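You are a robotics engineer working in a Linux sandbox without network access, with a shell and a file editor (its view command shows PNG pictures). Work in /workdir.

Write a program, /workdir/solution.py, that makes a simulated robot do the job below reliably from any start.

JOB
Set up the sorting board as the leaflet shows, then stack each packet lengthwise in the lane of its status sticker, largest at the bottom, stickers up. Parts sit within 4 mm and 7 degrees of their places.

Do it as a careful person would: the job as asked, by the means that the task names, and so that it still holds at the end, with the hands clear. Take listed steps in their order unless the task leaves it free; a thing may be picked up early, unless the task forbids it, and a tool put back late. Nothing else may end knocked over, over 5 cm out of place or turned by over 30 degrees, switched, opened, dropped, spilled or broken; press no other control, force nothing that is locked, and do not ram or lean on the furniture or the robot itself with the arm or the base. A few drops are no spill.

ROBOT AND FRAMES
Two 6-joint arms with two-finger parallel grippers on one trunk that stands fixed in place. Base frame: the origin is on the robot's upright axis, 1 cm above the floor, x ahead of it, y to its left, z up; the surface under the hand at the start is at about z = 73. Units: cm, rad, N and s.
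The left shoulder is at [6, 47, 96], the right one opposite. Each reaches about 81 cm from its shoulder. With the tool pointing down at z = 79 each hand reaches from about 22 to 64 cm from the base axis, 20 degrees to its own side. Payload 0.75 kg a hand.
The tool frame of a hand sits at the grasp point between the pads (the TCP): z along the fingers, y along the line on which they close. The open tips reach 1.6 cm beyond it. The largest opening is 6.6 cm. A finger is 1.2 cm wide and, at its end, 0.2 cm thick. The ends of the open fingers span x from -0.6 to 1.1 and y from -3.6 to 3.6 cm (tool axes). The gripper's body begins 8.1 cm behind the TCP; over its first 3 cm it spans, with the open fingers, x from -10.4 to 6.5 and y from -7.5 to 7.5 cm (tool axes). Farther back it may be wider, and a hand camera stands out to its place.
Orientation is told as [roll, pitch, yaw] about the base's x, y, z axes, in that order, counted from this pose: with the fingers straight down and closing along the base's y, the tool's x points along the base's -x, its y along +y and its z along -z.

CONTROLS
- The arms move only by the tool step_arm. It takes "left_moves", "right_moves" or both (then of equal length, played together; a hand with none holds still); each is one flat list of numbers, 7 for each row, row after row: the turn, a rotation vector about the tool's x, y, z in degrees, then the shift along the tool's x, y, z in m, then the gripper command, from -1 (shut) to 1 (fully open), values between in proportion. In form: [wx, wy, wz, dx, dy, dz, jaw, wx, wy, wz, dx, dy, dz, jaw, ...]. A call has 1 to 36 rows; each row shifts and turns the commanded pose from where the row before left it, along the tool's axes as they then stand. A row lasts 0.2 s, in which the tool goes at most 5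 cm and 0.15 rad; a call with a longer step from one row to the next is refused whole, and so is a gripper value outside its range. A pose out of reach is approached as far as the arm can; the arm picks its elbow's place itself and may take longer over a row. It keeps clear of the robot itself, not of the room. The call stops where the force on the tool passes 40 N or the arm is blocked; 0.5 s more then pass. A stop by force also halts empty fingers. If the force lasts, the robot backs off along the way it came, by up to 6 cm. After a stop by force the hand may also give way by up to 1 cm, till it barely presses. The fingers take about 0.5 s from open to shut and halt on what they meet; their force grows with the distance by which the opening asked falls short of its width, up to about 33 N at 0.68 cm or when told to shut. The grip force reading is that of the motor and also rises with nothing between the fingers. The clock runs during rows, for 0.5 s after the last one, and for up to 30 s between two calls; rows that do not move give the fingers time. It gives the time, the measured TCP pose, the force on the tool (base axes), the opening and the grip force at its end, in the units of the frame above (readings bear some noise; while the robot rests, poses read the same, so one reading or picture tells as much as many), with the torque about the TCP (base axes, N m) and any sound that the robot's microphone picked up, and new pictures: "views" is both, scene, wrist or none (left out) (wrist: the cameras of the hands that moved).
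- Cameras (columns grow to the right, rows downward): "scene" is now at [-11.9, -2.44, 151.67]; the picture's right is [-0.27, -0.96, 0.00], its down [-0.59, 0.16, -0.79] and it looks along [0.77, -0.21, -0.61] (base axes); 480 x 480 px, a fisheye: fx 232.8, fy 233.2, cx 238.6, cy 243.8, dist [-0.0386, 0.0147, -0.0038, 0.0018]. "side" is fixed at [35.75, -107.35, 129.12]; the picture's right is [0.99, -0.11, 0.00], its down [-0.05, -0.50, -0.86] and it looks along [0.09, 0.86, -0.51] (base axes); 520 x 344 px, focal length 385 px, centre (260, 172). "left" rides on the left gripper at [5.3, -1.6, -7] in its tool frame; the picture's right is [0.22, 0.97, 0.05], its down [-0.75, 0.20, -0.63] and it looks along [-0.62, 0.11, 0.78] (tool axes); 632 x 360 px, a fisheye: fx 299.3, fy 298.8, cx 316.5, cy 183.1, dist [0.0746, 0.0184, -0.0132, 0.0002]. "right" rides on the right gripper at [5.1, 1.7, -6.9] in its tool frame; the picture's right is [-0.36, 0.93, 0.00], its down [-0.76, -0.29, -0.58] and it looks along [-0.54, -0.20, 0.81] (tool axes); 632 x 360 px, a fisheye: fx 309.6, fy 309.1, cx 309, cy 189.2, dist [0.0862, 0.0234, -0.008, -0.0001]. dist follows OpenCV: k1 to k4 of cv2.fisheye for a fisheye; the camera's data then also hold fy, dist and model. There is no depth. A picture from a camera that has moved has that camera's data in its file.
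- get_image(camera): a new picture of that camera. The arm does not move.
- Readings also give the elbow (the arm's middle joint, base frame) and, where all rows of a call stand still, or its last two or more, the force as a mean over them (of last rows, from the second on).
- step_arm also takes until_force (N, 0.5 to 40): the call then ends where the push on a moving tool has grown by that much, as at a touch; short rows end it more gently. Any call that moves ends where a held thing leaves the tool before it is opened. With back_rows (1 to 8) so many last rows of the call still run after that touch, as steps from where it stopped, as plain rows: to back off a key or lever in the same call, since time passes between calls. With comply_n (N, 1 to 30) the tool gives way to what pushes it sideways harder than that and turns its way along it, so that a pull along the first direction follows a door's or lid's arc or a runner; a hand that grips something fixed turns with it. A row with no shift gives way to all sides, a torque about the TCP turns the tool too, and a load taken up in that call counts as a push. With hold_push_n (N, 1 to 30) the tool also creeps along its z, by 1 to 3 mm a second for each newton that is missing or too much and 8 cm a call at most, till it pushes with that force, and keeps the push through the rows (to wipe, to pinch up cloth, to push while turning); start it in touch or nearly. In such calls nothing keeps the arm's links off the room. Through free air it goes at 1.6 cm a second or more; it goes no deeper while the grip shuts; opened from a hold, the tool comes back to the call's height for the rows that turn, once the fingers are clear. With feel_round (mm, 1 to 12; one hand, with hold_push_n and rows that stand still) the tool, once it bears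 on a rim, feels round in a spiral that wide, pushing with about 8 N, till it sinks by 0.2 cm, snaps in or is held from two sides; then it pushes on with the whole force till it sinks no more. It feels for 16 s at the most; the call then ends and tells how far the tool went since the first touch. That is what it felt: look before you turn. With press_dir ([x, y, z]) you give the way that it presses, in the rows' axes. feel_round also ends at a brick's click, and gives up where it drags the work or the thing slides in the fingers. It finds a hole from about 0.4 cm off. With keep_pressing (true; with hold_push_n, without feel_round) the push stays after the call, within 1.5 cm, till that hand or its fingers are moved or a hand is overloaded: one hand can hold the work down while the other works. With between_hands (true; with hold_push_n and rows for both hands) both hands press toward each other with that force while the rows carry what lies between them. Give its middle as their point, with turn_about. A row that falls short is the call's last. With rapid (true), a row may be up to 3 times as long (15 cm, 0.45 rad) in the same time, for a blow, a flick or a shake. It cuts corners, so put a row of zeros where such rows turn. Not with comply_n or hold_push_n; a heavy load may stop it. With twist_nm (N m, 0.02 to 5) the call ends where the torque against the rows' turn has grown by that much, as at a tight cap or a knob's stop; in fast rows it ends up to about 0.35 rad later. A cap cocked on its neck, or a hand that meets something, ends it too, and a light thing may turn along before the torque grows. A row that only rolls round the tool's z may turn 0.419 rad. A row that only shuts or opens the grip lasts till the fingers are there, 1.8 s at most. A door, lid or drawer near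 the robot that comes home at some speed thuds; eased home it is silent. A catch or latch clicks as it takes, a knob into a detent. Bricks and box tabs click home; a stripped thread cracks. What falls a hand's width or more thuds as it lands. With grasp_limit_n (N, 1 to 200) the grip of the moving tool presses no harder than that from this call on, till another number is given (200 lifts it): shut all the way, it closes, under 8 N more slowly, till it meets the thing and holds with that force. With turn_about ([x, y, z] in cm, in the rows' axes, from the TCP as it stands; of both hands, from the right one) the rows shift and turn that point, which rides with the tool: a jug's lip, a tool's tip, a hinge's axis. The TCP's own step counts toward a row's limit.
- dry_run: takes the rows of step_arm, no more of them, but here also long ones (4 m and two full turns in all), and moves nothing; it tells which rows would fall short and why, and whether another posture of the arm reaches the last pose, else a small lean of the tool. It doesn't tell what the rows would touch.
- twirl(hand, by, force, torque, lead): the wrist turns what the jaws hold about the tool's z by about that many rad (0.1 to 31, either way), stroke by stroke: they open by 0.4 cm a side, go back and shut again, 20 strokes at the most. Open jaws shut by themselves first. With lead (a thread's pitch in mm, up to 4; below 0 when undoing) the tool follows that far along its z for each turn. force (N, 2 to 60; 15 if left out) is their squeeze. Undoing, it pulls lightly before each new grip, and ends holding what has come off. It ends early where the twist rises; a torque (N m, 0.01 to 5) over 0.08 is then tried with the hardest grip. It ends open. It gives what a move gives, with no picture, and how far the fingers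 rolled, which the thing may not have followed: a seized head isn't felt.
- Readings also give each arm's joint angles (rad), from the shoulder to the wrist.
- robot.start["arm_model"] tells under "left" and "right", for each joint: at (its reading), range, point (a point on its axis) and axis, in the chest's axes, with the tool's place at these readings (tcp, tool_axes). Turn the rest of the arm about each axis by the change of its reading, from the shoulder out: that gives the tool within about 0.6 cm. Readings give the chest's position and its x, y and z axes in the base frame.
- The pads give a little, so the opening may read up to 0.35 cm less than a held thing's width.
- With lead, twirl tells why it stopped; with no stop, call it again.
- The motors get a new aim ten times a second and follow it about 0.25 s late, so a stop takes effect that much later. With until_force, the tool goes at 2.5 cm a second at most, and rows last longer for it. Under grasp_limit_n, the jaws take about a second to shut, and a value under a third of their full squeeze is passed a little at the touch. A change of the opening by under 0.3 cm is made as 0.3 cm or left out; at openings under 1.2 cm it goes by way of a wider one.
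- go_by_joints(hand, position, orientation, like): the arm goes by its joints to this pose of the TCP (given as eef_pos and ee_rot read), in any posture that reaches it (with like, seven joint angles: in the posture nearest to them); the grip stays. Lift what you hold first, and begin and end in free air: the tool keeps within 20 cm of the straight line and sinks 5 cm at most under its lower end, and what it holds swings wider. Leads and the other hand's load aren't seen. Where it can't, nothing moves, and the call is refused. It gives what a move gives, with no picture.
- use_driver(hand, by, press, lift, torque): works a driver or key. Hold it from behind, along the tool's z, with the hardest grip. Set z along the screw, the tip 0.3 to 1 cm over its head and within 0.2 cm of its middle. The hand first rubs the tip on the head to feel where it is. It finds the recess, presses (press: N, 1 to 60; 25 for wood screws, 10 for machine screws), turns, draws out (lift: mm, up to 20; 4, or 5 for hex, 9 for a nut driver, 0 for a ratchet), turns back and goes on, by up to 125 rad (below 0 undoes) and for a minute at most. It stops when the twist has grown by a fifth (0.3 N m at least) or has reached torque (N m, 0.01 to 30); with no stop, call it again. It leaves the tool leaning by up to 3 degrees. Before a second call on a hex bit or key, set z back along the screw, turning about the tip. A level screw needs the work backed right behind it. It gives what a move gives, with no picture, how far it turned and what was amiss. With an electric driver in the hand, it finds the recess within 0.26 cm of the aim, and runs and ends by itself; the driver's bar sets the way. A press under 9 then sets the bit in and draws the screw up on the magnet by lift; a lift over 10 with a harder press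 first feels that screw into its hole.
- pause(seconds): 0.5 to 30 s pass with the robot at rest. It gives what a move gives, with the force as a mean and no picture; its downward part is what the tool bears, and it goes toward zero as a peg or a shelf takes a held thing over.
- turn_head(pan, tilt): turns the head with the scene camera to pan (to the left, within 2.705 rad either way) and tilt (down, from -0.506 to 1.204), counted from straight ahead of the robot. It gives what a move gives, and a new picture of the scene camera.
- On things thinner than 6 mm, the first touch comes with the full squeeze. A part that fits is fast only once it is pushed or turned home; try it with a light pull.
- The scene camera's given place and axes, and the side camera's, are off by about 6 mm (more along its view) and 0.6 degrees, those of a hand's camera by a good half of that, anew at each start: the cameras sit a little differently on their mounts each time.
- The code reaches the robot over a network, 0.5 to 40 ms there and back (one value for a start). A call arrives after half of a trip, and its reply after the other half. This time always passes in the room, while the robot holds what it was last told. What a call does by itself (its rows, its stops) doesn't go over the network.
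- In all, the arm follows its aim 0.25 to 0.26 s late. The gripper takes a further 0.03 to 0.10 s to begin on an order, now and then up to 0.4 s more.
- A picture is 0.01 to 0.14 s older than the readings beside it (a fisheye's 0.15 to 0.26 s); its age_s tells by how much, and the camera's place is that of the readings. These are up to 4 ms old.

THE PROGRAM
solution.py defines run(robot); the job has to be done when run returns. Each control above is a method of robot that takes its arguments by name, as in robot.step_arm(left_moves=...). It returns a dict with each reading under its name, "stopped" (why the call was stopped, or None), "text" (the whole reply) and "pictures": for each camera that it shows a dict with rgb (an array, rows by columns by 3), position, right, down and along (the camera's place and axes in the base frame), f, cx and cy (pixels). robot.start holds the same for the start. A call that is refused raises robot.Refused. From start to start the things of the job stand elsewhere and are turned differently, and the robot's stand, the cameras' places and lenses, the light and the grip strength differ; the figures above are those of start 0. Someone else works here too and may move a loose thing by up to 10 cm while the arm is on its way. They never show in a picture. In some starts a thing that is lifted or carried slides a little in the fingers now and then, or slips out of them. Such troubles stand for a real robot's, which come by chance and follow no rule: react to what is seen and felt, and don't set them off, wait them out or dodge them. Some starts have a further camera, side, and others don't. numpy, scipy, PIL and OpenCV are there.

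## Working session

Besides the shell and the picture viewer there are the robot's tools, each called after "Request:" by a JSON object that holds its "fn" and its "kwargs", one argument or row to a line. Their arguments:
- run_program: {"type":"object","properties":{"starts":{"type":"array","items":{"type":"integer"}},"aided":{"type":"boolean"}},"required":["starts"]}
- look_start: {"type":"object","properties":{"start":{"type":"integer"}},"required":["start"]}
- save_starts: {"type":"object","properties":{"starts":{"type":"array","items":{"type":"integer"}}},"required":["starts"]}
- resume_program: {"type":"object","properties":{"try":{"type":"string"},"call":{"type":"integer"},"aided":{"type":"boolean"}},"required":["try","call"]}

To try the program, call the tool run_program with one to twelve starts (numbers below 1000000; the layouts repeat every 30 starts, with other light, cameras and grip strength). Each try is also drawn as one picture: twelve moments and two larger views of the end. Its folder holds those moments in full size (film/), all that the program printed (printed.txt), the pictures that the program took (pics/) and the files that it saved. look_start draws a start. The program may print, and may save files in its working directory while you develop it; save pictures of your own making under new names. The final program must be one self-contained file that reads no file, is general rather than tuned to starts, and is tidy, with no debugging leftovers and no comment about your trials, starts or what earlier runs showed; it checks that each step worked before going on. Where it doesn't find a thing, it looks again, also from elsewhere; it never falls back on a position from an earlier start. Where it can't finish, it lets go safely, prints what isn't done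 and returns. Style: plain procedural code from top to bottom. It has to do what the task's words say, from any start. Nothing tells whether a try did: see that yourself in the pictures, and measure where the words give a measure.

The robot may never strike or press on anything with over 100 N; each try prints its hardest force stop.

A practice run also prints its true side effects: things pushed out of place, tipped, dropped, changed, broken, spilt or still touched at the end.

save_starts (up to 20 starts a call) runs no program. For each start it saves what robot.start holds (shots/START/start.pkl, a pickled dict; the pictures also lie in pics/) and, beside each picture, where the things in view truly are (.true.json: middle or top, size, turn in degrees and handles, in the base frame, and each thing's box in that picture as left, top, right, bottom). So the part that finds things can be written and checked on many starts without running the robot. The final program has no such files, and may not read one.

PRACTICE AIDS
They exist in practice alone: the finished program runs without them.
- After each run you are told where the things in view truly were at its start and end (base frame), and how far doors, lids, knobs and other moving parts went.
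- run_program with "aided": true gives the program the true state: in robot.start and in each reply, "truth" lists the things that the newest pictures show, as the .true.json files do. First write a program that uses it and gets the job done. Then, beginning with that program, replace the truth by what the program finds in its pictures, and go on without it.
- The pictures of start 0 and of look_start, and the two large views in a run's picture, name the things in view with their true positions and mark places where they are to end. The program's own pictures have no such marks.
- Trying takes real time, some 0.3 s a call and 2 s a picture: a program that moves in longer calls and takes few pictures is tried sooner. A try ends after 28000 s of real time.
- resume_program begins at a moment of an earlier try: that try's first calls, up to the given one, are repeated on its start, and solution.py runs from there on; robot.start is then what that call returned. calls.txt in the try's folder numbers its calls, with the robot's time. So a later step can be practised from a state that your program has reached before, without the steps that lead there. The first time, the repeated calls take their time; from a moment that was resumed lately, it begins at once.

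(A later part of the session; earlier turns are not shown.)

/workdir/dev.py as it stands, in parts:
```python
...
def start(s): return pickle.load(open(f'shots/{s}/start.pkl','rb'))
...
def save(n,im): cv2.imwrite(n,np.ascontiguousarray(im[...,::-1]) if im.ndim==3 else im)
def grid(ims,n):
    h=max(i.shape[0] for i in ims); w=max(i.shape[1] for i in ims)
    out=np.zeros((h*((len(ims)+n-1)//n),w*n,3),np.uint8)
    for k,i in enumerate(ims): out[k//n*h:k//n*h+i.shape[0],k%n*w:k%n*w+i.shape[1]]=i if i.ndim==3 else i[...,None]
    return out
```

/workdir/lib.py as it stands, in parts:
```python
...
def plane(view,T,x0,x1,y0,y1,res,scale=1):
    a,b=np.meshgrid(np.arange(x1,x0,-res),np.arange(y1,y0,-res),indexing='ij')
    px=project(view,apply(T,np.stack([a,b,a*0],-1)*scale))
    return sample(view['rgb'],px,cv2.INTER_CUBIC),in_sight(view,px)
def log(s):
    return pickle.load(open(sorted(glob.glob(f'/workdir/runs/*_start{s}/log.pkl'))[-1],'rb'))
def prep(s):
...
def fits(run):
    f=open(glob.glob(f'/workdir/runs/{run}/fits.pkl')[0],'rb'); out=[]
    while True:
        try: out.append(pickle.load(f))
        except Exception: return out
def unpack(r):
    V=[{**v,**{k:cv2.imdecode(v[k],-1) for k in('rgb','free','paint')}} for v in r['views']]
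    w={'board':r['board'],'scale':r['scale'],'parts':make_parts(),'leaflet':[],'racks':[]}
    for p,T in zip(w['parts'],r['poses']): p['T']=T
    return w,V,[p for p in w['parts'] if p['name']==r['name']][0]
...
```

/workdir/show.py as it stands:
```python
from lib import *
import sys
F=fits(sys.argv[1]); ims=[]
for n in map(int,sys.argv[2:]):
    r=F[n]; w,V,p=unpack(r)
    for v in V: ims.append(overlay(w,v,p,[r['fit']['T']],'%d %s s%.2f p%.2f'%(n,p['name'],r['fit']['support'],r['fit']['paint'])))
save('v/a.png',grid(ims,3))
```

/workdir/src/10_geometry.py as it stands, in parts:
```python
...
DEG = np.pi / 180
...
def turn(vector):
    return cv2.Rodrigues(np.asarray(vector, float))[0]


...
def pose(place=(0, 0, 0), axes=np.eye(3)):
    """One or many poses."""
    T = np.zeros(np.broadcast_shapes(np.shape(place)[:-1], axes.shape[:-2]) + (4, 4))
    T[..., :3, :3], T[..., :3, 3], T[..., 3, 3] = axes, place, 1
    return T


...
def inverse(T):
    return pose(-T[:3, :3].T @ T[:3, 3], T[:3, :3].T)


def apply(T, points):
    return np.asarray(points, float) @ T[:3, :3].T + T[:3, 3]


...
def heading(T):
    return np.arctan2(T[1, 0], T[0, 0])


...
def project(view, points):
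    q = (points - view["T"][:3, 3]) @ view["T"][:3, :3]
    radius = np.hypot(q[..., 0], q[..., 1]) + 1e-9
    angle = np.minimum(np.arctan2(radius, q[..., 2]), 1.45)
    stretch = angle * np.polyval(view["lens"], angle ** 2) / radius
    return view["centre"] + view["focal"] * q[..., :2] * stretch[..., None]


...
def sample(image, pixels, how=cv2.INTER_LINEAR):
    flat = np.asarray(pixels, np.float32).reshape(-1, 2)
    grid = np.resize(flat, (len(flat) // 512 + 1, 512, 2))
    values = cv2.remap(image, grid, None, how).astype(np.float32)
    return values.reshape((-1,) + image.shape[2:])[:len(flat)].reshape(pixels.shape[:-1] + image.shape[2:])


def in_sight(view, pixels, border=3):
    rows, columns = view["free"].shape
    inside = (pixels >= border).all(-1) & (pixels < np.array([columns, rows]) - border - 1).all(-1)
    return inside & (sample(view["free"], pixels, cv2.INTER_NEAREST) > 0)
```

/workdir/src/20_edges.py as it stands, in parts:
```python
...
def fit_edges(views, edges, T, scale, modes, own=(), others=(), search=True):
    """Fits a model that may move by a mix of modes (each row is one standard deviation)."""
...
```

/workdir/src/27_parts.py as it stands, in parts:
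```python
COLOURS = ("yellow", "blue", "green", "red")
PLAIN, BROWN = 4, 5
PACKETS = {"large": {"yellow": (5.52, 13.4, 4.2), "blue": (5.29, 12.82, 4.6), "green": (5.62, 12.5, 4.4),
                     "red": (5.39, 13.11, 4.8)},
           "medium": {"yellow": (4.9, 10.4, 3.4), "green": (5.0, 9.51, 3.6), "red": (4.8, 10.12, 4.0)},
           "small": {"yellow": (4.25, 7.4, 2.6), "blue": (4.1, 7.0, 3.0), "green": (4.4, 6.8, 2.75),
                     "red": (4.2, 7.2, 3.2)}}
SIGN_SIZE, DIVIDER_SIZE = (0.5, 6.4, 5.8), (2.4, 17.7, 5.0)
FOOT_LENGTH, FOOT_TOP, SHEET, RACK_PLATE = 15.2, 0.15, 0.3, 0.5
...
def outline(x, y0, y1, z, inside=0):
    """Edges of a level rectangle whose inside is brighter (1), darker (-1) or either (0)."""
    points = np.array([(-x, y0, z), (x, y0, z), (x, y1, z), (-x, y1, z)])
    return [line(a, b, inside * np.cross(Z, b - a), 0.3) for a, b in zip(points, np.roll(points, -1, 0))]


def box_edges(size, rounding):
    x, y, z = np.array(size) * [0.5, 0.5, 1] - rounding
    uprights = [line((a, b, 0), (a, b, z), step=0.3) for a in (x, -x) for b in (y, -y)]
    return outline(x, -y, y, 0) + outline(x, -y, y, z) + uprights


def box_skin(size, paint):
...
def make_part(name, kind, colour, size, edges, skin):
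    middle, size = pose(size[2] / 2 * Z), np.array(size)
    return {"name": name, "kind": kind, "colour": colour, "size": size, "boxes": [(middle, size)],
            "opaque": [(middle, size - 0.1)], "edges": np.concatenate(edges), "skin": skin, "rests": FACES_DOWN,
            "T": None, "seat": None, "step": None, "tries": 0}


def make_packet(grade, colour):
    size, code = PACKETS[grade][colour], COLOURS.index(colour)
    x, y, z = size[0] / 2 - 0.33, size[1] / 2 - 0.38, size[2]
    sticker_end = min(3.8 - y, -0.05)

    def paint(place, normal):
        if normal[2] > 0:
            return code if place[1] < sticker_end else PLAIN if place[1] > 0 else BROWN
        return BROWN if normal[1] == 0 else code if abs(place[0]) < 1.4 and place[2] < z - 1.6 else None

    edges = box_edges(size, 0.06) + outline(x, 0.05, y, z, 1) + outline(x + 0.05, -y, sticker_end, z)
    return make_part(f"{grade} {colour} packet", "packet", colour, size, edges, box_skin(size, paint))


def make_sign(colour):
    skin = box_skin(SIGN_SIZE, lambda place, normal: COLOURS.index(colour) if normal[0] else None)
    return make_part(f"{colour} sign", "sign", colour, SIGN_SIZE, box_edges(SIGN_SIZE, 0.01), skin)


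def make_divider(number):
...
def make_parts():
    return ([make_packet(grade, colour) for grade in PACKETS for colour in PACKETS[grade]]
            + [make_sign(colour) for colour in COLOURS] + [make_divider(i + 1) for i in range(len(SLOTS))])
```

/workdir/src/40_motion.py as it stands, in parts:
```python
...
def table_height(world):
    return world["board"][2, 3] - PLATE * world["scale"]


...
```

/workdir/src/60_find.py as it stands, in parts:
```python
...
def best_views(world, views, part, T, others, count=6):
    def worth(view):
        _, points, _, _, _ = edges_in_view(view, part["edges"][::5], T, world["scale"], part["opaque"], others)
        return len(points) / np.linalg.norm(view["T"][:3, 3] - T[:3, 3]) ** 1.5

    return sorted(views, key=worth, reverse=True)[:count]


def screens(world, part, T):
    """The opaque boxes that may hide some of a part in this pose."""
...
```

```bash
cd /workdir && python3 show.py 013_start0 0 32 54 55 60 102 147 153 105 2 ; sed -n '821,979p' runs/013_start0/o.txt | cut -c1-120 | grep -v -E "> |set_jaws|let_go|carry|take =|lower =|^$" | sed 's/ packet//; s/ = True//' | cut -c8- | head -100
```

```text
#1137    fit147 large yellow v1 sup 0.08 paint 0.29 n 218 mm [ 1.2  5.  -0.2] deg [-0.   0.  -0.3]
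#1137   confirm large yellow = False seat mm [-193.9 -607.    -8.7] deg 27.9
#1151   search_near = None 
#1153    fit148 large yellow v1 sup 0.57 paint 0.98 n 247 mm [ 0.7 -0.3 -1.7] deg [ 0.2  0.2 -0.2]
#1153   confirm large yellow seat mm [-243.3 -650.6   -9.6] deg 34.9
#1154 STOPPED stopped in row 6 (right hand): the force on the tool passed its limit at 40 N (the readings are fro
#1154   glide right 0.70 = False calls 1 mm [17.6  0.9 -5.8] deg 2.2 F [-0. -1.  4.]
#1158    fit149 large yellow v1 sup 0.57 paint 0.98 n 199 mm [-0.2  1.6 -1.3] deg [-0.3 -0.3 -0.4]
#1158   confirm large yellow seat mm [-243.4 -648.9  -10.9] deg 35.3
#1159   glide right 0.70 calls 1 mm [ 0.1  0.4 -0.4] deg 0.4 F [ 1. -2.  3.]
#1159   settle right 3 calls 0 mm [ 0.1  0.4 -0.4] deg 0.4 F [ 1. -2.  3.]
#1160    fit150 large yellow v1 sup 0.55 paint 0.96 n 207 mm [ 0.8 -1.3 -0.2] deg [-0.4 -0.3  0.8]
#1160   confirm large yellow seat mm [-242.8 -650.1  -11.1] deg 34.5
#1161   glide right 0.70 calls 1 mm [-0.1 -1.  -0.3] deg 0.3 F [ 2. -1.  4.]
#1161   settle right 3 calls 0 mm [-0.1 -1.  -0.3] deg 0.3 F [ 2. -1.  4.]
#1166    fit151 large yellow v1 sup 0.49 paint 0.92 n 191 mm [ 0.  -1.8  1.7] deg [-0.   1.2 -0.2]
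#1167   glide right 0.70 calls 1 mm [-0.9  4.1  4.8] deg 0.8 F [0. 2. 8.]
#1169   settle right calls 2 mm [ 0.  -0.5 -2.1] deg 0.2 F [-4. -4.  2.]
#1170    fit152 large yellow v1 sup 0.36 paint 1.00 n 187 mm [ 1.9 -1.7 -0.8] deg [-4.4 -3.3  0.7]
#1171   glide right 0.70 calls 1 mm [0.5 0.2 1. ] deg 0.3 F [1. 4. 4.]
#1172   settle right calls 1 mm [ 0.  -0.4 -0.7] deg 0.1 F [-1.  1.  6.]
#1176    fit153 large yellow v1 sup 0.29 paint 0.83 n 215 mm [-1.9 -5.  -0.8] deg [ 0.4  0.1 -3.3]
#1176   confirm large yellow = False seat mm [-198.2 -113.6   -8.3] deg 66.5
#1186   search_near = None 
#1189    fit154 large yellow v1 sup 0.59 paint 1.00 n 184 mm [-0.  -0.5 -1.1] deg [ 0.7  0.1 -0. ]
#1189   confirm large yellow seat mm [-203.5 -118.7    3.4] deg 67.9
#1190   glide right 0.70 calls 1 mm [-0.9  1.2  1.1] deg 0.4 F [-0.  3.  3.]
#1191   settle right 3 calls 1 mm [ 0.3 -0.1 -0.2] deg 0.4 F [1. 3. 3.]
#1192    fit155 large yellow v1 sup 0.59 paint 1.00 n 216 mm [ 0.9 -0.9  0.2] deg [ 0.1 -0.1  0.1]
#1192   confirm large yellow seat mm [-202.7 -119.8    3.6] deg 67.8
#1193   glide right 0.70 calls 1 mm [ 0.4  0.4 -0.3] deg 0.3 F [ -4. -10.   4.]
#1193   settle right 3 calls 0 mm [ 0.4  0.4 -0.3] deg 0.3 F [ -4. -10.   4.]
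#1197    fit156 large yellow v1 sup 0.55 paint 0.96 n 240 mm [-0.6 -0.4  0.7] deg [ 0.7  0.8 -0.3]
#1198   glide right 0.70 calls 1 mm [-2.  -2.  -5.5] deg 1.0 F [-10. -14.   2.]
#1199   settle right calls 1 mm [0.2 0.4 0.2] deg 0.4 F [-2. -3. -5.]
#1200    fit157 large yellow v1 sup 0.54 paint 0.96 n 239 mm [0.3 0.1 0.3] deg [ 0.2 -0.9 -0.2]
#1201   glide right 0.70 calls 1 mm [-1.1 -0.6 -2.5] deg 0.1 F [ -9. -12.   2.]
#1203   settle right calls 2 mm [-0.5 -0.  -1.3] deg 0.7 F [-5. -8.  1.]
#1207    fit158 large yellow v1 sup 0.63 paint 1.00 n 185 mm [-2.3  0.7 -1.1] deg [ 0.1  0.3 -0. ]
#1207   confirm large yellow seat mm [-2.1  0.9 -1.1] deg 0.3
#1209    fit159 medium red v1 sup 0.55 paint 1.00 n 180 mm [ 0.4 -0.3 -2. ] deg [0.1 0.4 0.7]
#1209   confirm medium red seat mm [-192.  -219.5  -57.2] deg 4.9
#1210   glide right 0.70 calls 1 mm [ 0.3 -0.8  0.5] deg 0.3 F [ 2. -0.  3.]
#1210   settle right 3 calls 0 mm [ 0.3 -0.8  0.5] deg 0.3 F [ 2. -0.  3.]
#1211    fit160 medium red v1 sup 0.49 paint 0.97 n 194 mm [ 0.6 -0.1 -0.4] deg [-0.   0.  -0.3]
#1211   confirm medium red seat mm [-191.3 -219.7  -57.6] deg 5.2
#1212   glide right 0.70 calls 1 mm [-1.9  0.1  0.5] deg 0.4 F [-6.  0.  3.]
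#1213   settle right 3 calls 1 mm [ 0.4 -0.2  0.5] deg 0.3 F [-5. -0.  3.]
#1217    fit161 medium red v1 sup 0.35 paint 1.00 n 171 mm [ 0.3  0.1 -0.4] deg [ 1.3 -0.7  0.4]
#1218   glide right 0.70 calls 1 mm [ 0.2  0.3 -0.9] deg 0.2 F [2. 2. 2.]
#1218   settle right calls 0 mm [ 0.2  0.3 -0.9] deg 0.2 F [2. 2. 2.]
#1219    fit162 medium red v1 sup 0.42 paint 1.00 n 168 mm [-3.6 -0.3  1.4] deg [0.1 3.6 0.1]
#1220   glide right 0.70 calls 1 mm [ 0.9 -0.1  0.4] deg 0.1 F [16.  6. -3.]
#1226   settle right calls 6 mm [ 0.2 -0.3  0.9] deg 0.7 F [2. 1. 2.]
#1230    fit163 medium red v1 sup 0.57 paint 1.00 n 193 mm [ 1.1 -0.3 -2.1] deg [0.  0.7 0.9]
#1230   confirm medium red seat mm [ 1.3 -0.5 -2.1] deg 1.1
#1232    fit164 medium green v1 sup 0.53 paint 0.96 n 200 mm [-0.4  0.3 -2. ] deg [ 0.1 -0.  -0.2]
#1232   confirm medium green seat mm [-178.7 -223.1  -53.7] deg 160.4
#1233   glide right 0.70 calls 1 mm [ 1.8 -0.5  1.6] deg 0.2 F [2. 0. 3.]
#1235   settle right 3 calls 2 mm [-0.1  0.2 -0.7] deg 0.5 F [-0. -0.  2.]
#1236    fit165 medium green v1 sup 0.46 paint 0.98 n 183 mm [ 0.  -0.6  0.1] deg [ 0.  -0.4  0.1]
#1236   confirm medium green seat mm [-178.9 -223.7  -53.5] deg 160.4
#1237   glide right 0.70 calls 1 mm [-0.1 -1.4  0.1] deg 0.3 F [-0. -1.  6.]
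#1237   settle right 3 calls 0 mm [-0.1 -1.4  0.1] deg 0.3 F [-0. -1.  6.]
#1242    fit166 medium green v1 sup 0.43 paint 0.93 n 142 mm [-0.6  0.2  0.6] deg [-0.5  0.9  0.1]
#1243   glide right 0.70 calls 1 mm [-2.4 -2.1 -6.2] deg 0.8 F [3. 3. 1.]
#1244   settle right calls 1 mm [ 0.9  0.3 -2.3] deg 0.4 F [ 2.  1. -5.]
#1245    fit167 medium green v1 sup 0.50 paint 0.95 n 141 mm [-0.6 -0.  -1.5] deg [-0.9  4.  -0.9]
#1246   glide right 0.70 calls 1 mm [-0.8 -0.1 -0.7] deg 0.3 F [12.  8. -4.]
#1253   settle right calls 7 mm [-1.2 -0.5 -0.9] deg 0.4 F [-2. -0. -5.]
#1257    fit168 medium green v1 sup 0.53 paint 0.96 n 210 mm [-1.2 -0.3 -1. ] deg [-0.2  0.4 -0.7]
#1257   confirm medium green seat mm [-1.1 -0.1 -1. ] deg 0.9
#1261    fit169 medium yellow v1 sup 0.55 paint 0.91 n 192 mm [ 0.2 -0.5 -1.7] deg [-0.1 -0.  -0.5]
#1261   confirm medium yellow seat mm [  5.6 235.6 -51.8] deg 167.4
#1262   glide left 0.70 calls 1 mm [ 0.4 -1.5 -3.7] deg 0.6 F [ 8. -2.  2.]
#1265   settle left 3 calls 3 mm [-0.  -1.7  2.2] deg 0.7 F [ 6. -2. -3.]
#1266    fit170 medium yellow v1 sup 0.54 paint 0.96 n 173 mm [ 0.7  0.6 -0.2] deg [ 0.1 -0.2 -0.1]
#1266   confirm medium yellow seat mm [  6.3 236.1 -52.1] deg 167.4
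#1267   glide left 0.70 calls 1 mm [-4.9 -0.7 -8.3] deg 0.5 F [-18.   7.   2.]
#1269   settle left 3 calls 2 mm [ 1.  -0.2  1.1] deg 0.8 F [ 6. -2. -5.]
#1274    fit171 medium yellow v1 sup 0.49 paint 0.79 n 137 mm [ 2.3 -0.4 -2.2] deg [ 0.7 -0.3 -0.2]
#1275   glide left 0.70 calls 1 mm [-3.9  0.1 -5.2] deg 0.6 F [-10.  13.   1.]
#1277   settle left calls 2 mm [-1.1 -0.   1.4] deg 0.9 F [-2.  3. -6.]
#1278    fit172 medium yellow v1 sup 0.52 paint 0.84 n 136 mm [-1.2 -0.6 -0.1] deg [-0.7  2.2 -0.3]
#1279   glide left 0.70 calls 1 mm [-2.2  1.5 -3.9] deg 0.4 F [-14.  16.   3.]
#1282   settle left calls 3 mm [-0.2  0.1 -1.2] deg 0.8 F [ 3. -5.  2.]
#1286    fit173 medium yellow v1 sup 0.57 paint 0.90 n 213 mm [-0.2  0.9 -2.3] deg [ 0.   0.1 -0.2]
#1286   confirm medium yellow seat mm [-0.   0.9 -2.3] deg 0.2
```

View /workdir/v/a.png

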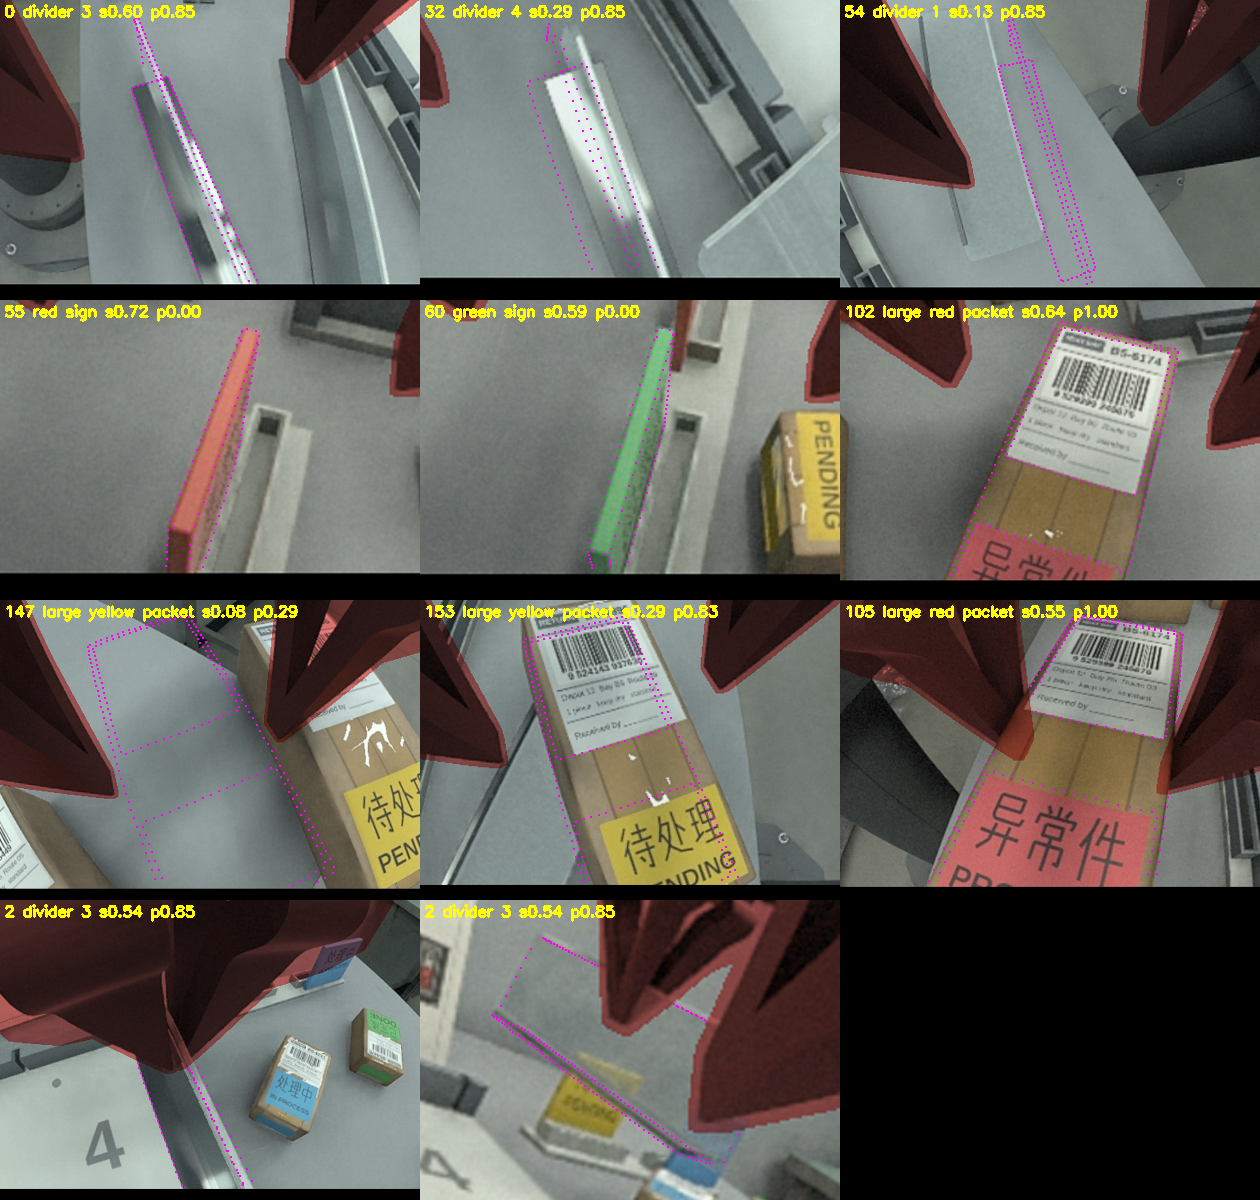

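```bash
cd /workdir && cat > m19.py <<'EOF'
from lib import *
import sys
ims=[]
for run in sys.argv[1:]:
    F=fits(run); seen=set(); row=[]
    for i,r in enumerate(F[:-1]):
        if 'packet' not in r['name'] or r['name'] in seen or F[i+1]['name']!=r['name'] or r['fit']['support']<.4 or not np.array_equal(r['modes'],F[i+1]['modes']): continue
        seen.add(r['name']); w,V,p=unpack(r); V+=unpack(F[i+1])[1]
        T=pose((*r['fit']['T'][:2,3],table_height(w)),turn(heading(r['fit']['T'])*Z))
        f=fit_edges(V,np.concatenate(box_edges(p['size'],.06)),T,w['scale'],np.diag([.1,.1,.01,.001,.001,.02]),p['opaque'])
        im=plane(V[0],f['T']@pose((0,0,p['size'][2]*w['scale']),turn(Z*np.pi/2)),-7.2,7.2,-3.2,3.2,.04,w['scale'])[0]
        im=np.ascontiguousarray((255*np.clip(im/255,0,1)**.7).astype(np.uint8))
        for e in p['edges'][p['edges'][:,2]>p['size'][2]-.1]: im[round((7.2-e[1])/.04),round((3.2+e[0])/.04)]=(255,0,255)
        cv2.putText(im,'%.2f'%f['support'],(2,12),0,.4,(255,255,0)); row.append((p['name'],im))
    ims.append(grid([im for n,im in sorted(row,key=lambda a:a[0])],11))
save('v/a.png',grid(ims,1))
EOF
python3 m19.py 013_start0 013_start1
```

```text
(no output)
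```

View /workdir/v/a.png

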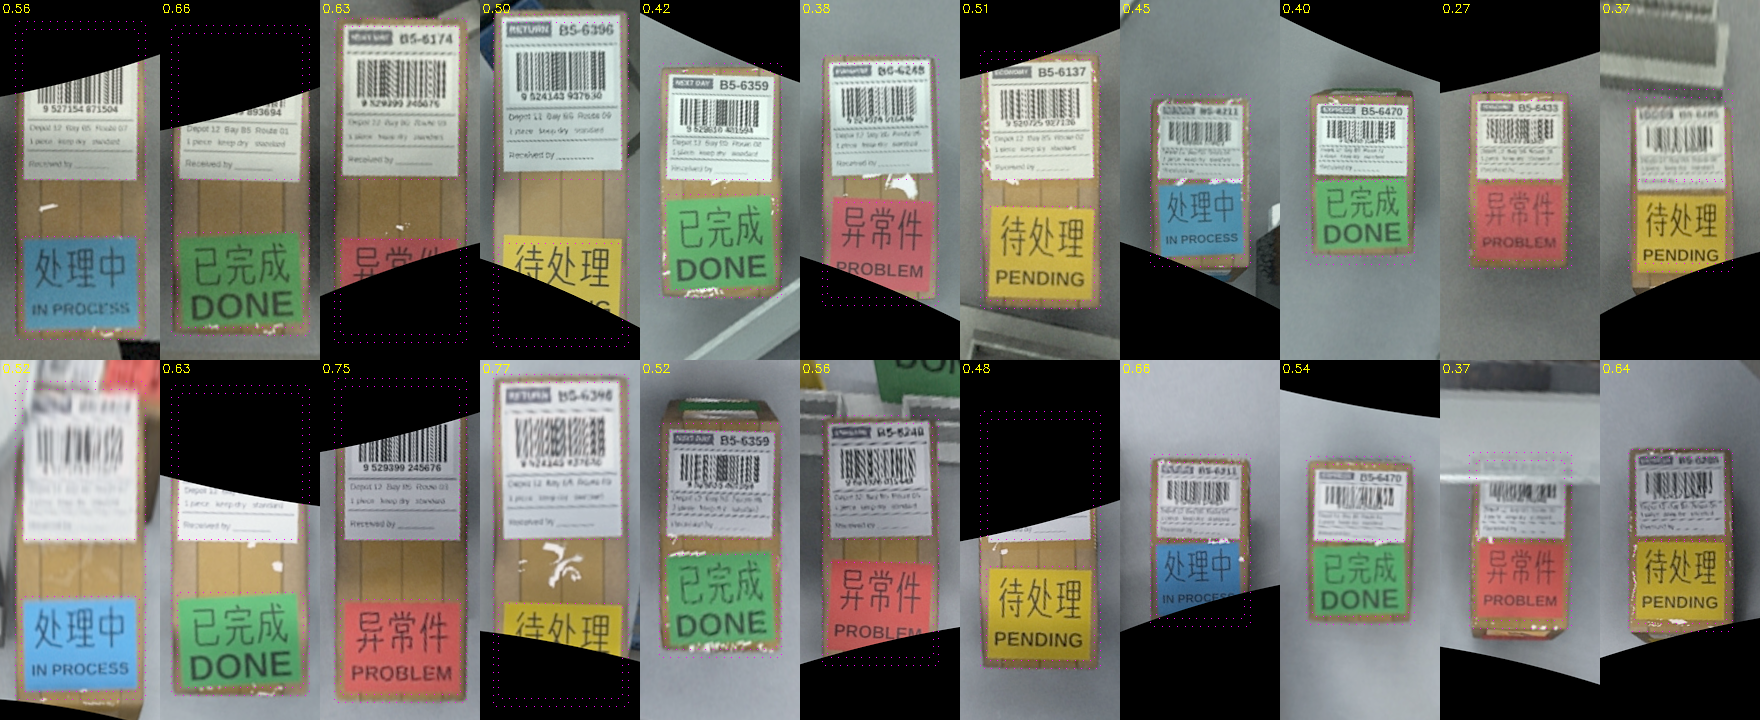

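```bash
cd /workdir && cat > m20.py <<'EOF'
from lib import *
import sys
# data sets per packet
D={}
for s in (2,4,6,8):
    L,w,V=prep(s); w=pickle.load(open(f'world{s}.pkl','rb')); w['racks']=[]
    for p,q in zip(w['parts'],make_parts()): p.update({k:v for k,v in q.items() if k!='T'})
    for p in w['parts'][:11]:
        o=screens(w,p,p['T']); D.setdefault(p['name'],[]).append([best_views(w,V,p,p['T'],o,8),p['T'],w['scale'],o,table_height(w)])
for run in sys.argv[1:]:
    F=fits(run); seen=set()
    for i,r in enumerate(F[:-1]):
        if 'packet' not in r['name'] or r['name'] in seen or F[i+1]['name']!=r['name'] or r['fit']['support']<.4 or not np.array_equal(r['modes'],F[i+1]['modes']): continue
        seen.add(r['name']); w,V,p=unpack(r); V+=unpack(F[i+1])[1]
        if abs(r['fit']['T'][2,3]-table_height(w))<.4 and r['fit']['T'][2,2]>.9995: D[p['name']].append([V,r['fit']['T'],w['scale'],screens(w,p,r['fit']['T']),table_height(w)])
def rect(r,z,inside):
    cx,cy,W,H,a=r; e=np.concatenate(outline(W/2,-H/2,H/2,z,inside)); R=turn(a*DEG*Z)
    return np.c_[e[:,:3]@R.T+[cx,cy,0],e[:,3:6]@R.T,e[:,6:]@R.T]
def snap(im,r,inside,res,reach):
    # im rows: y from +7.2 down, cols x from -3.2
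    g=cv2.GaussianBlur(im.astype(np.float32),(0,0),1.0); best=None
    for a in np.arange(-4,4.1,.2) if reach>.3 else [0]:
        R=turn(a*DEG*Z)[:2,:2]; tot=0; o=[]
        for n,h,l in (((1,0),r[2]/2,r[3]/2),((-1,0),r[2]/2,r[3]/2),((0,1),r[3]/2,r[2]/2),((0,-1),r[3]/2,r[2]/2)):
            n=np.array(n); d=np.arange(-reach,reach,.01); P=(n*(h+d[:,None,None])+n[::-1]*np.linspace(-.9*l,.9*l,40)[None,:,None])@R.T+r[:2]
            pr=sample(g,np.stack([(P[...,0]+3.2)/res,(7.2-P[...,1])/res],-1),cv2.INTER_CUBIC); pr=np.median(inside(pr),1); sl=pr[:-6]-pr[6:]
            tot+=sl.max(); o.append(h+d[3+sl.argmax()])
        if best is None or tot>best[0]: best=(tot,np.r_[r[:2]+R@[(o[0]-o[1])/2,(o[2]-o[3])/2],o[0]+o[1],o[2]+o[3],a])
    return best[1]
ims=[]; OUT={}
for p in make_parts()[:11]:
    W,Ln,H=p['size']; y=Ln/2-.38; se=min(3.8-y,-.05)
    lab=np.array([0,(y+.05)/2,W-.66,y-.05,0]); st=np.array([0,(se-y)/2,W-.56,se+y,0])
    for it in range(3):
        E=np.concatenate(box_edges(p['size'],.06)+[rect(lab,H,1),rect(st,H,0)]); acc=0;Wt=0; zs=[]; sup=[]
        for d in D[p['name']]:
            V,T,k,o,th=d; T=pose((*T[:2,3],th),turn(heading(T)*Z))
            f=fit_edges(V,E,T,k,np.diag([.1,.1,.1 if len(V)>2 or it>1 else .01,.001,.001,.02]),p['opaque'],o); d[1]=T=f['T']; zs.append(T[2,3]-th); sup.append(f['support'])
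            a,b=np.meshgrid(np.arange(7.2,-7.2,-.04),np.arange(-3.2,3.2,.04),indexing='ij'); P=apply(T,np.stack([b,a,a*0+H],-1)*k)
            for v in V:
                px=project(v,P); e=v['T'][:3,3]-P; r=np.linalg.norm(e,axis=-1); wt=cv2.blur(cv2.erode(in_sight(v,px).astype(np.float32),np.ones((15,15))),(15,15))*(e[...,2]/r/r*20)**2
                c=sample(v['rgb'],px,cv2.INTER_CUBIC); acc=acc+c*wt[...,None]; Wt=Wt+wt
        im=acc/(Wt[...,None]+1e-9); col=np.median(im[round((7.2-st[1]-1.3)/.04):round((7.2-st[1]+1.3)/.04),45:115].reshape(-1,3),0); brown=np.median(im[120:170,round((3.2-W/2+.17)/.04)],0)
        lg=lambda c:np.log(c+5)-np.log(c+5).mean(-1,keepdims=True)
        box=snap(im,np.array([0,0,W,Ln,0]),lambda c:lg(c)@[1,0,-1],.04,.22)
        lab=snap(im,lab,lambda c:c[...,2],.04,.5 if it==0 else .31); st=snap(im,st,lambda c:-np.minimum(np.linalg.norm(c-col,axis=-1),np.linalg.norm(col-brown)),.04,.5 if it==0 else .31)
        lab[:2]-=box[:2]; st[:2]-=box[:2]
    print('%-14s'%p['name'][:-7],p['size'],'box',box[:4].round(2),'\n   lab',lab.round(2),'st',st.round(2),'z',np.round(zs,2),'sup %.2f'%np.mean(sup),flush=True); OUT[p['name']]=(lab,st)
    im=np.clip(im*1.25,0,255).astype(np.uint8)
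    for e in np.r_[rect(lab,0,0),rect(st,0,0),rect(box,0,0)]: im[round((7.2-e[1])/.04),round((3.2+e[0])/.04)]=(255,0,255)
    ims.append(im)
save('v/a.png',grid(ims,11)); pickle.dump(OUT,open('labels.pkl','wb'))
EOF
time python3 m20.py 013_start0 013_start1
```

```text
large yellow   [ 5.52 13.4   4.2 ] box [-0.04  0.02  5.32 13.12] 
   lab [ 0.08  3.18  4.76  6.2  -2.4 ] st [-0.22 -4.51  5.12  3.87  2.8 ] z [ 0.    0.07  0.05 -0.01 -0.03 -0.02] sup 0.50
large blue     [ 5.29 12.82  4.6 ] box [ 0.    0.    5.25 12.76] 
   lab [0.02 3.1  4.56 5.92 1.  ] st [-0.02 -4.02  4.56  3.68  0.2 ] z [-0.02  0.   -0.04  0.14 -0.16 -0.1 ] sup 0.60
large green    [ 5.62 12.5   4.4 ] box [ 0.    0.06  5.48 12.4 ] 
   lab [ 0.02  2.82  4.88  5.8  -0.2 ] st [-0.05 -4.05  4.86  3.63 -1.  ] z [-0.12  0.12 -0.05 -0.08 -0.03 -0.05] sup 0.51
large red      [ 5.39 13.11  4.8 ] box [-0.01  0.    5.28 12.93] 
   lab [ 0.06  3.08  4.61  6.04 -1.  ] st [-0.01 -4.26  4.72  3.67 -1.2 ] z [-0.05  0.06 -0.    0.16 -0.04 -0.04] sup 0.56
medium yellow  [ 4.9 10.4  3.4] box [ 0.02  0.02  4.72 10.24] 
   lab [0.   2.38 4.16 4.63 1.  ] st [-0.04 -2.9   4.23  3.68 -1.8 ] z [-0.05  0.05  0.02 -0.01 -0.14 -0.17] sup 0.51
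medium green   [5.   9.51 3.6 ] box [-0.02  0.04  4.88  9.48] 
   lab [0.   2.08 4.24 4.29 0.4 ] st [ 0.   -2.5   4.23  3.64 -3.4 ] z [-0.04  0.03 -0.03 -0.15 -0.1  -0.18] sup 0.48
medium red     [ 4.8  10.12  4.  ] box [0.   0.04 4.68 9.81] 
   lab [ 0.04  2.39  4.04  4.57 -2.4 ] st [-0.04 -2.74  4.12  3.67  1.2 ] z [ 0.04  0.05  0.05  0.06 -0.15 -0.03] sup 0.49
small yellow   [4.25 7.4  2.6 ] box [0.02 0.   4.16 7.56] 
   lab [-0.05  1.78  3.53  3.29 -0.2 ] st [-0.06 -1.57  3.56  3.32 -0.6 ] z [-0.06  0.    0.1  -0.01 -0.02  0.06] sup 0.55
small blue     [4.1 7.  3. ] box [-0.02 -0.02  3.92  7.12] 
   lab [0.02 1.89 3.4  3.05 1.6 ] st [-0.04 -1.24  3.36  2.86 -1.2 ] z [ 0.01  0.06  0.03 -0.02 -0.03  0.02] sup 0.51
small green    [4.4  6.8  2.75] box [0.02 0.06 4.24 6.56] 
   lab [-0.02  1.42  3.73  2.93  0.8 ] st [-0.06 -1.58  3.8   2.93 -4.  ] z [ 0.07  0.09 -0.05 -0.02 -0.32 -0.23] sup 0.47
small red      [4.2 7.2 3.2] box [0.   0.   3.96 7.  ] 
   lab [ 0.02  1.59  3.44  3.13 -0.4 ] st [-0.05 -1.62  3.48  3.13  3.4 ] z [-0.02 -0.05  0.12  0.04 -0.07 -0.07] sup 0.49
real	1m3.805s
user	1m56.654s
sys	0m3.947s
```

View /workdir/v/a.png

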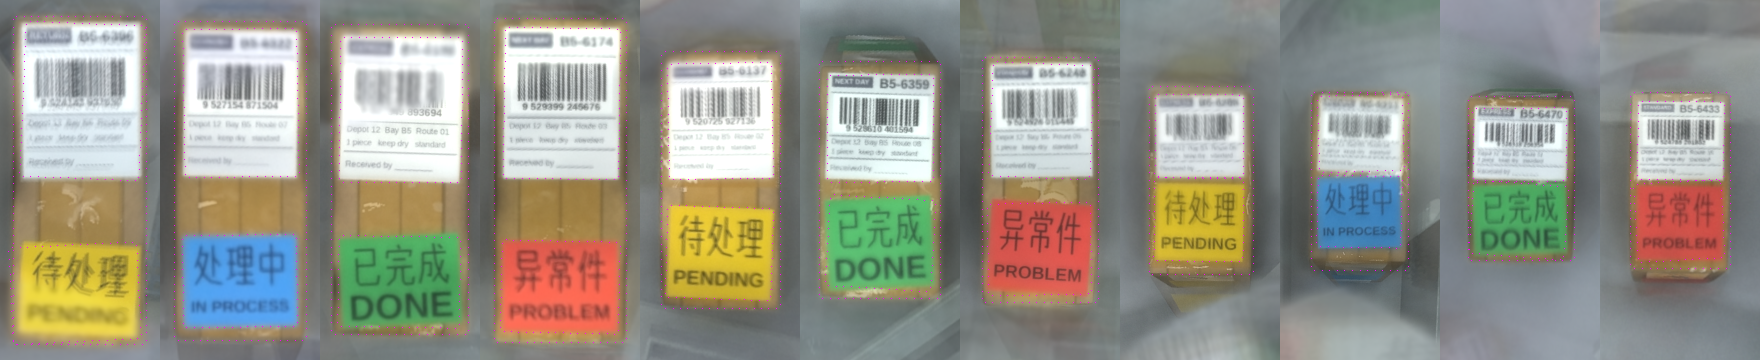

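```bash
cd /workdir && for r in 0 1; do head -1 runs/013_start$r/o.txt | cut -c1-40; grep -E "> take|set_jaws [a-z]+ 0 " runs/013_start$r/o.txt | awk '/take/{n=$5" "$6} /set_jaws/{printf "%s %s, ", n, $9}'; echo; done
python3 - <<'EOF'
s=open('/workdir/m20.py').read()
s=s[:s.index('def snap')]+'''
PACKETS['small'].update(yellow=(4.3,7.5,2.6),green=(4.5,6.8,2.8))
OUT={}
for p in make_parts()[:11]:
    W,Ln,H=p['size']; h=Ln/2-.47; hs=min(h,3.66)
    lab=np.array([0,Ln/2-.43-h/2,W-.76,h,0]); st=np.array([0,-(Ln/2-.43-hs/2),W-.74,hs,0]); B=np.concatenate(box_edges(p['size'],.06))
    for it in range(3):
        R=[]
        for d in D[p['name']]:
            V,T,k,o,th=d; T=pose((*T[:2,3],th),turn(heading(T)*Z))
            f=fit_edges(V,np.r_[B,rect(lab,H,1),rect(st,H,0)],T,k,np.diag([.15,.15,.06,.001,.001,.02]),p['opaque'],o); d[1]=T=f['T']
            M=np.diag([.07,.07,.001,.001,.001,.025]); G=[fit_edges(V,E,T,k,M,p['opaque'],o,search=i>0 and it==0) for i,E in enumerate((B,rect(lab,H,1),rect(st,H,0)))]
            rel=[inverse(G[0]['T'])@g['T'] for g in G[1:]]
            R.append(np.r_[apply(rel[0],[*lab[:2],0])[:2]-lab[:2],heading(rel[0])/DEG,apply(rel[1],[*st[:2],0])[:2]-st[:2],heading(rel[1])/DEG,T[2,3]-th,[g['support'] for g in G]])
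        m=np.median(R,0); lab[4]+=m[2]; st[4]+=m[5]
    print('%-14s'%p['name'][:-7],'skew %.1f %.1f'%(lab[4],st[4]),m.round(2),'sd',np.std(R,0)[:7].round(2),flush=True)
'''
open('/workdir/m21.py','w').write(s)
EOF
python3 m21.py 013_start0 013_start1
```

```text
 246.7 #95 stock True k 0.980 [ 56.07 -1
divider 3 0.20, divider 3 0.20, divider 4 0.20, divider 2 0.20, blue sign 0.45, blue sign 0.36, large red 5.18, large red 5.49, large green 5.38, large green 5.71, large blue 5.10, large yellow 5.29, large yellow 5.29, medium red 4.59, medium green 4.79, medium yellow 4.68, small red 4.00, small red 4.03, small green 4.20, small blue 3.92, small blue 3.89, small blue 3.89, small blue 3.89, small blue 3.89, small blue 3.92, small yellow 4.09, 
 283.2 #112 stock True k 0.961 [54.83 -2
divider 3 0.20, divider 3 0.20, divider 2 0.20, divider 1 0.20, divider 1 0.00, divider 4 0.20, divider 4 0.20, divider 4 0.20, large red 5.12, large red 5.12, large yellow 5.20, large yellow 5.20, large green 5.28, large green 5.28, large green 5.28, large green 5.28, large green 5.28, large green 6.24, large blue 5.04, medium red 4.52, medium red 4.52, medium yellow 4.60, medium yellow 4.60, medium green 4.88, medium green 4.72, medium green 4.72, small red 3.96, small yellow 4.04, small green 4.12, small green 4.16, small green 4.12, small blue 3.84, small blue 3.84, small blue 3.84, small blue 3.84, small blue 3.84, 
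large yellow   skew 1.0 -2.0 [-0.05  0.03  0.01  0.01  0.05 -0.07 -0.    0.5   0.74  0.65] sd [0.07 0.03 0.16 0.06 0.03 0.27 0.05]
large blue     skew -0.8 0.9 [ 0.01  0.08 -0.14 -0.    0.12 -0.11 -0.03  0.54  0.79  0.76] sd [0.02 0.04 0.17 0.03 0.04 0.25 0.07]
large green    skew -1.7 3.2 [-0.01  0.05 -0.01 -0.04  0.04  0.17 -0.1   0.53  0.81  0.57] sd [0.02 0.02 0.16 0.09 0.04 0.58 0.09]
large red      skew -0.5 -0.4 [ 0.    0.04  0.   -0.05  0.07 -0.01 -0.02  0.53  0.78  0.56] sd [0.02 0.03 0.23 0.05 0.04 0.18 0.09]
medium yellow  skew 0.9 -1.9 [-0.    0.04  0.01 -0.01  0.05 -0.02 -0.02  0.5   0.77  0.63] sd [0.02 0.04 0.46 0.04 0.05 0.48 0.06]
medium green   skew -1.7 3.0 [-0.01  0.03 -0.02 -0.02  0.07  0.03 -0.05  0.54  0.81  0.6 ] sd [0.03 0.05 0.29 0.06 0.05 0.32 0.08]
medium red     skew 1.3 -3.3 [-0.    0.06  0.   -0.01  0.09 -0.05  0.02  0.48  0.82  0.57] sd [0.06 0.06 0.51 0.05 0.06 0.34 0.08]
small yellow   skew 0.7 -0.6 [-0.01  0.1   0.02 -0.    0.11  0.01 -0.02  0.48  0.7   0.61] sd [0.06 0.07 0.79 0.03 0.07 0.98 0.05]
small blue     skew -1.4 1.1 [-0.06  0.06 -0.04 -0.1   0.1   0.05 -0.    0.49  0.72  0.68] sd [0.04 0.04 0.32 0.06 0.03 0.82 0.07]
small green    skew -2.1 -0.4 [-0.02  0.06 -0.04 -0.06  0.17 -0.02 -0.04  0.41  0.7   0.55] sd [0.09 0.08 0.77 0.19 0.08 1.02 0.2 ]
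small red      skew 0.3 -0.6 [-0.03  0.05  0.13 -0.01  0.06 -0.1  -0.03  0.47  0.72  0.55] sd [0.04 0.02 0.58 0.05 0.03 0.45 0.07]
```

```bash
cd /workdir && cat > ed.py <<'EOF'
def sub(f,a,b):
    f='/workdir/'+(f if '.' in f else __import__('glob').glob('src/%s_*.py'%f,root_dir='/workdir')[0]); s=open(f).read(); assert s.count(a)==1,(f,a,s.count(a)); open(f,'w').write(s.replace(a,b))
def put(f,name,text):
    """replace a top-level def"""
    import re
    f='/workdir/'+__import__('glob').glob('src/%s_*.py'%f,root_dir='/workdir')[0]; s=open(f).read()
    m=re.search(r'^def %s\(.*?\n\n\n'%name,s+'\n\n',re.S|re.M); assert m,name
    open(f,'w').write(s[:m.start()]+(text.strip('\n')+'\n\n\n' if text else '')+s[m.end():])
EOF
python3 - <<'EOF'
from ed import *
s=open('src/27_parts.py').read(); a=s.index('PACKETS ='); b=s.index('SIGN_SIZE, DIV')
open('src/27_parts.py','w').write(s[:a]+'''# Width, length and height of each packet, and the skew in degrees of its label and of its sticker.
PACKETS = {"large": {"yellow": (5.5, 13.4, 4.2, 1.0, -2.0), "blue": (5.3, 12.8, 4.6, -0.8, 0.9),
                     "green": (5.6, 12.5, 4.4, -1.7, 3.2), "red": (5.4, 13.1, 4.8, -0.5, -0.4)},
           "medium": {"yellow": (4.9, 10.4, 3.4, 0.9, -1.9), "green": (5.0, 9.5, 3.6, -1.7, 3.0),
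                      "red": (4.8, 10.1, 4.0, 1.3, -3.3)},
           "small": {"yellow": (4.3, 7.5, 2.6, 0.7, -0.6), "blue": (4.1, 7.0, 3.0, -1.4, 1.1),
                     "green": (4.4, 6.7, 2.8, -1.2, 1.5), "red": (4.2, 7.2, 3.2, 0.3, -0.6)}}
'''+s[b:])
put('27','make_packet','''
def make_packet(grade, colour):
    (width, length, height, label_skew, sticker_skew), code = PACKETS[grade][colour], COLOURS.index(colour)
    size, label, sticker = (width, length, height), length / 2 - 0.47, min(length / 2 - 0.47, 3.66)

    def paint(place, normal):
        if normal[2] > 0:
            return code if place[1] < 0.5 + sticker - length / 2 else PLAIN if place[1] > 0 else BROWN
        return BROWN if normal[1] == 0 else code if abs(place[0]) < 1.4 and place[2] < height - 1.6 else None

    def patch(middle, span, skew, inside):
        rows = np.concatenate(outline(width / 2 - 0.375, -span / 2, span / 2, height, inside))
        return (rows.reshape(-1, 3) @ turn(skew * DEG * Z).T).reshape(-1, 9) + middle * np.eye(9)[1]

    edges = box_edges(size, 0.06) + [patch((length - label) / 2 - 0.38, label, label_skew, 1),
                                     patch((sticker - length) / 2 + 0.5, sticker, sticker_skew, 0)]
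    return make_part(f"{grade} {colour} packet", "packet", colour, size, edges, box_skin(size, paint))
''')
put('27','make_sign','''
def make_sign(colour):
    skin = box_skin(SIGN_SIZE, lambda place, normal: COLOURS.index(colour))
    return make_part(f"{colour} sign", "sign", colour, SIGN_SIZE, box_edges(SIGN_SIZE, 0.01), skin)
''')
s=open('/workdir/m20.py').read()
s=s[:s.index('def rect')]+'''
def test(g,c):
    p=make_packet(g,c); R=[]
    for V,T,k,o,th in D[p['name']]:
        f=fit_edges(V,p['edges'],pose((*T[:2,3],th),turn(heading(T)*Z)),k,np.diag([.12,.12,.02,.001,.001,.02]),p['opaque'],o); R.append(f['support'])
    return np.mean(R)
for c in ('green','yellow','red'):
    for i,ds in ((2,(-.2,-.1,0,.1,.2)),(1,(-.2,-.1,0,.1,.2)),(3,(-1,0,1)),(4,(-2,-1,0,1,2))):
        b=np.array(PACKETS['small'][c]); S=[]
        for d in ds: PACKETS['small'][c]=tuple(b+d*np.eye(5)[i]); S.append(test('small',c))
        PACKETS['small'][c]=tuple(b+ds[np.argmax(S)]*np.eye(5)[i]); print(c,i,np.round(S,3),np.array(PACKETS['small'][c]),flush=True)
'''
open('/workdir/m22.py','w').write(s)
EOF
export OMP_NUM_THREADS=1; time python3 m22.py 013_start0 013_start1
```

```text
green 2 [0.536 0.529 0.511 0.488 0.45 ] [ 4.4  6.7  2.6 -1.2  1.5]
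green 1 [0.548 0.549 0.536 0.505 0.48 ] [ 4.4  6.6  2.6 -1.2  1.5]
green 3 [0.545 0.549 0.546] [ 4.4  6.6  2.6 -1.2  1.5]
green 4 [0.553 0.551 0.549 0.545 0.54 ] [ 4.4  6.6  2.6 -1.2 -0.5]
yellow 2 [0.538 0.533 0.538 0.527 0.507] [ 4.3  7.5  2.4  0.7 -0.6]
yellow 1 [0.509 0.524 0.538 0.538 0.521] [ 4.3  7.5  2.4  0.7 -0.6]
yellow 3 [0.526 0.538 0.536] [ 4.3  7.5  2.4  0.7 -0.6]
yellow 4 [0.53  0.536 0.538 0.529 0.522] [ 4.3  7.5  2.4  0.7 -0.6]
red 2 [0.535 0.532 0.517 0.494 0.464] [ 4.2  7.2  3.   0.3 -0.6]
red 1 [0.502 0.515 0.535 0.537 0.516] [ 4.2  7.3  3.   0.3 -0.6]
red 3 [0.535 0.537 0.531] [ 4.2  7.3  3.   0.3 -0.6]
red 4 [0.531 0.536 0.537 0.537 0.534] [ 4.2  7.3  3.   0.3 -0.6]
real	1m21.677s
user	1m18.740s
sys	0m7.551s
```

```bash
cd /workdir && python3 - <<'EOF'
s=open('m22.py').read(); s=s[:s.index("for c in ('green'")]+'''
PACKETS['small']['green']=(4.4,6.6,2.8,-1.2,0)
for g,c in (('small','blue'),('medium','red'),('medium','green'),('small','green'),('small','yellow'),('small','red')):
    b=np.array(PACKETS[g][c]); S=[]; ds=np.arange(-.3,.11,.1)
    for d in ds: PACKETS[g][c]=tuple(b+d*np.eye(5)[2]); S.append(test(g,c))
    q=np.polyfit(ds,S,2); print(g,c,b[2],np.round(S,3),-q[1]/2/q[0])
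'''
open('m23.py','w').write(s)
EOF
OMP_NUM_THREADS=1 python3 m23.py 013_start0 013_start1
```

```text
small blue 3.0 [0.538 0.546 0.552 0.541 0.522] -0.1378157326256244
medium red 4.0 [0.541 0.558 0.56  0.551 0.536] -0.1150490725473347
medium green 3.6 [0.604 0.61  0.607 0.596 0.575] -0.17932841111584735
small green 2.8 [0.546 0.552 0.542 0.523 0.499] -0.2223106429318279
small yellow 2.6 [0.527 0.538 0.533 0.538 0.527] -0.09857660521253889
small red 3.2 [0.523 0.535 0.532 0.517 0.494] -0.1658545067592649
```

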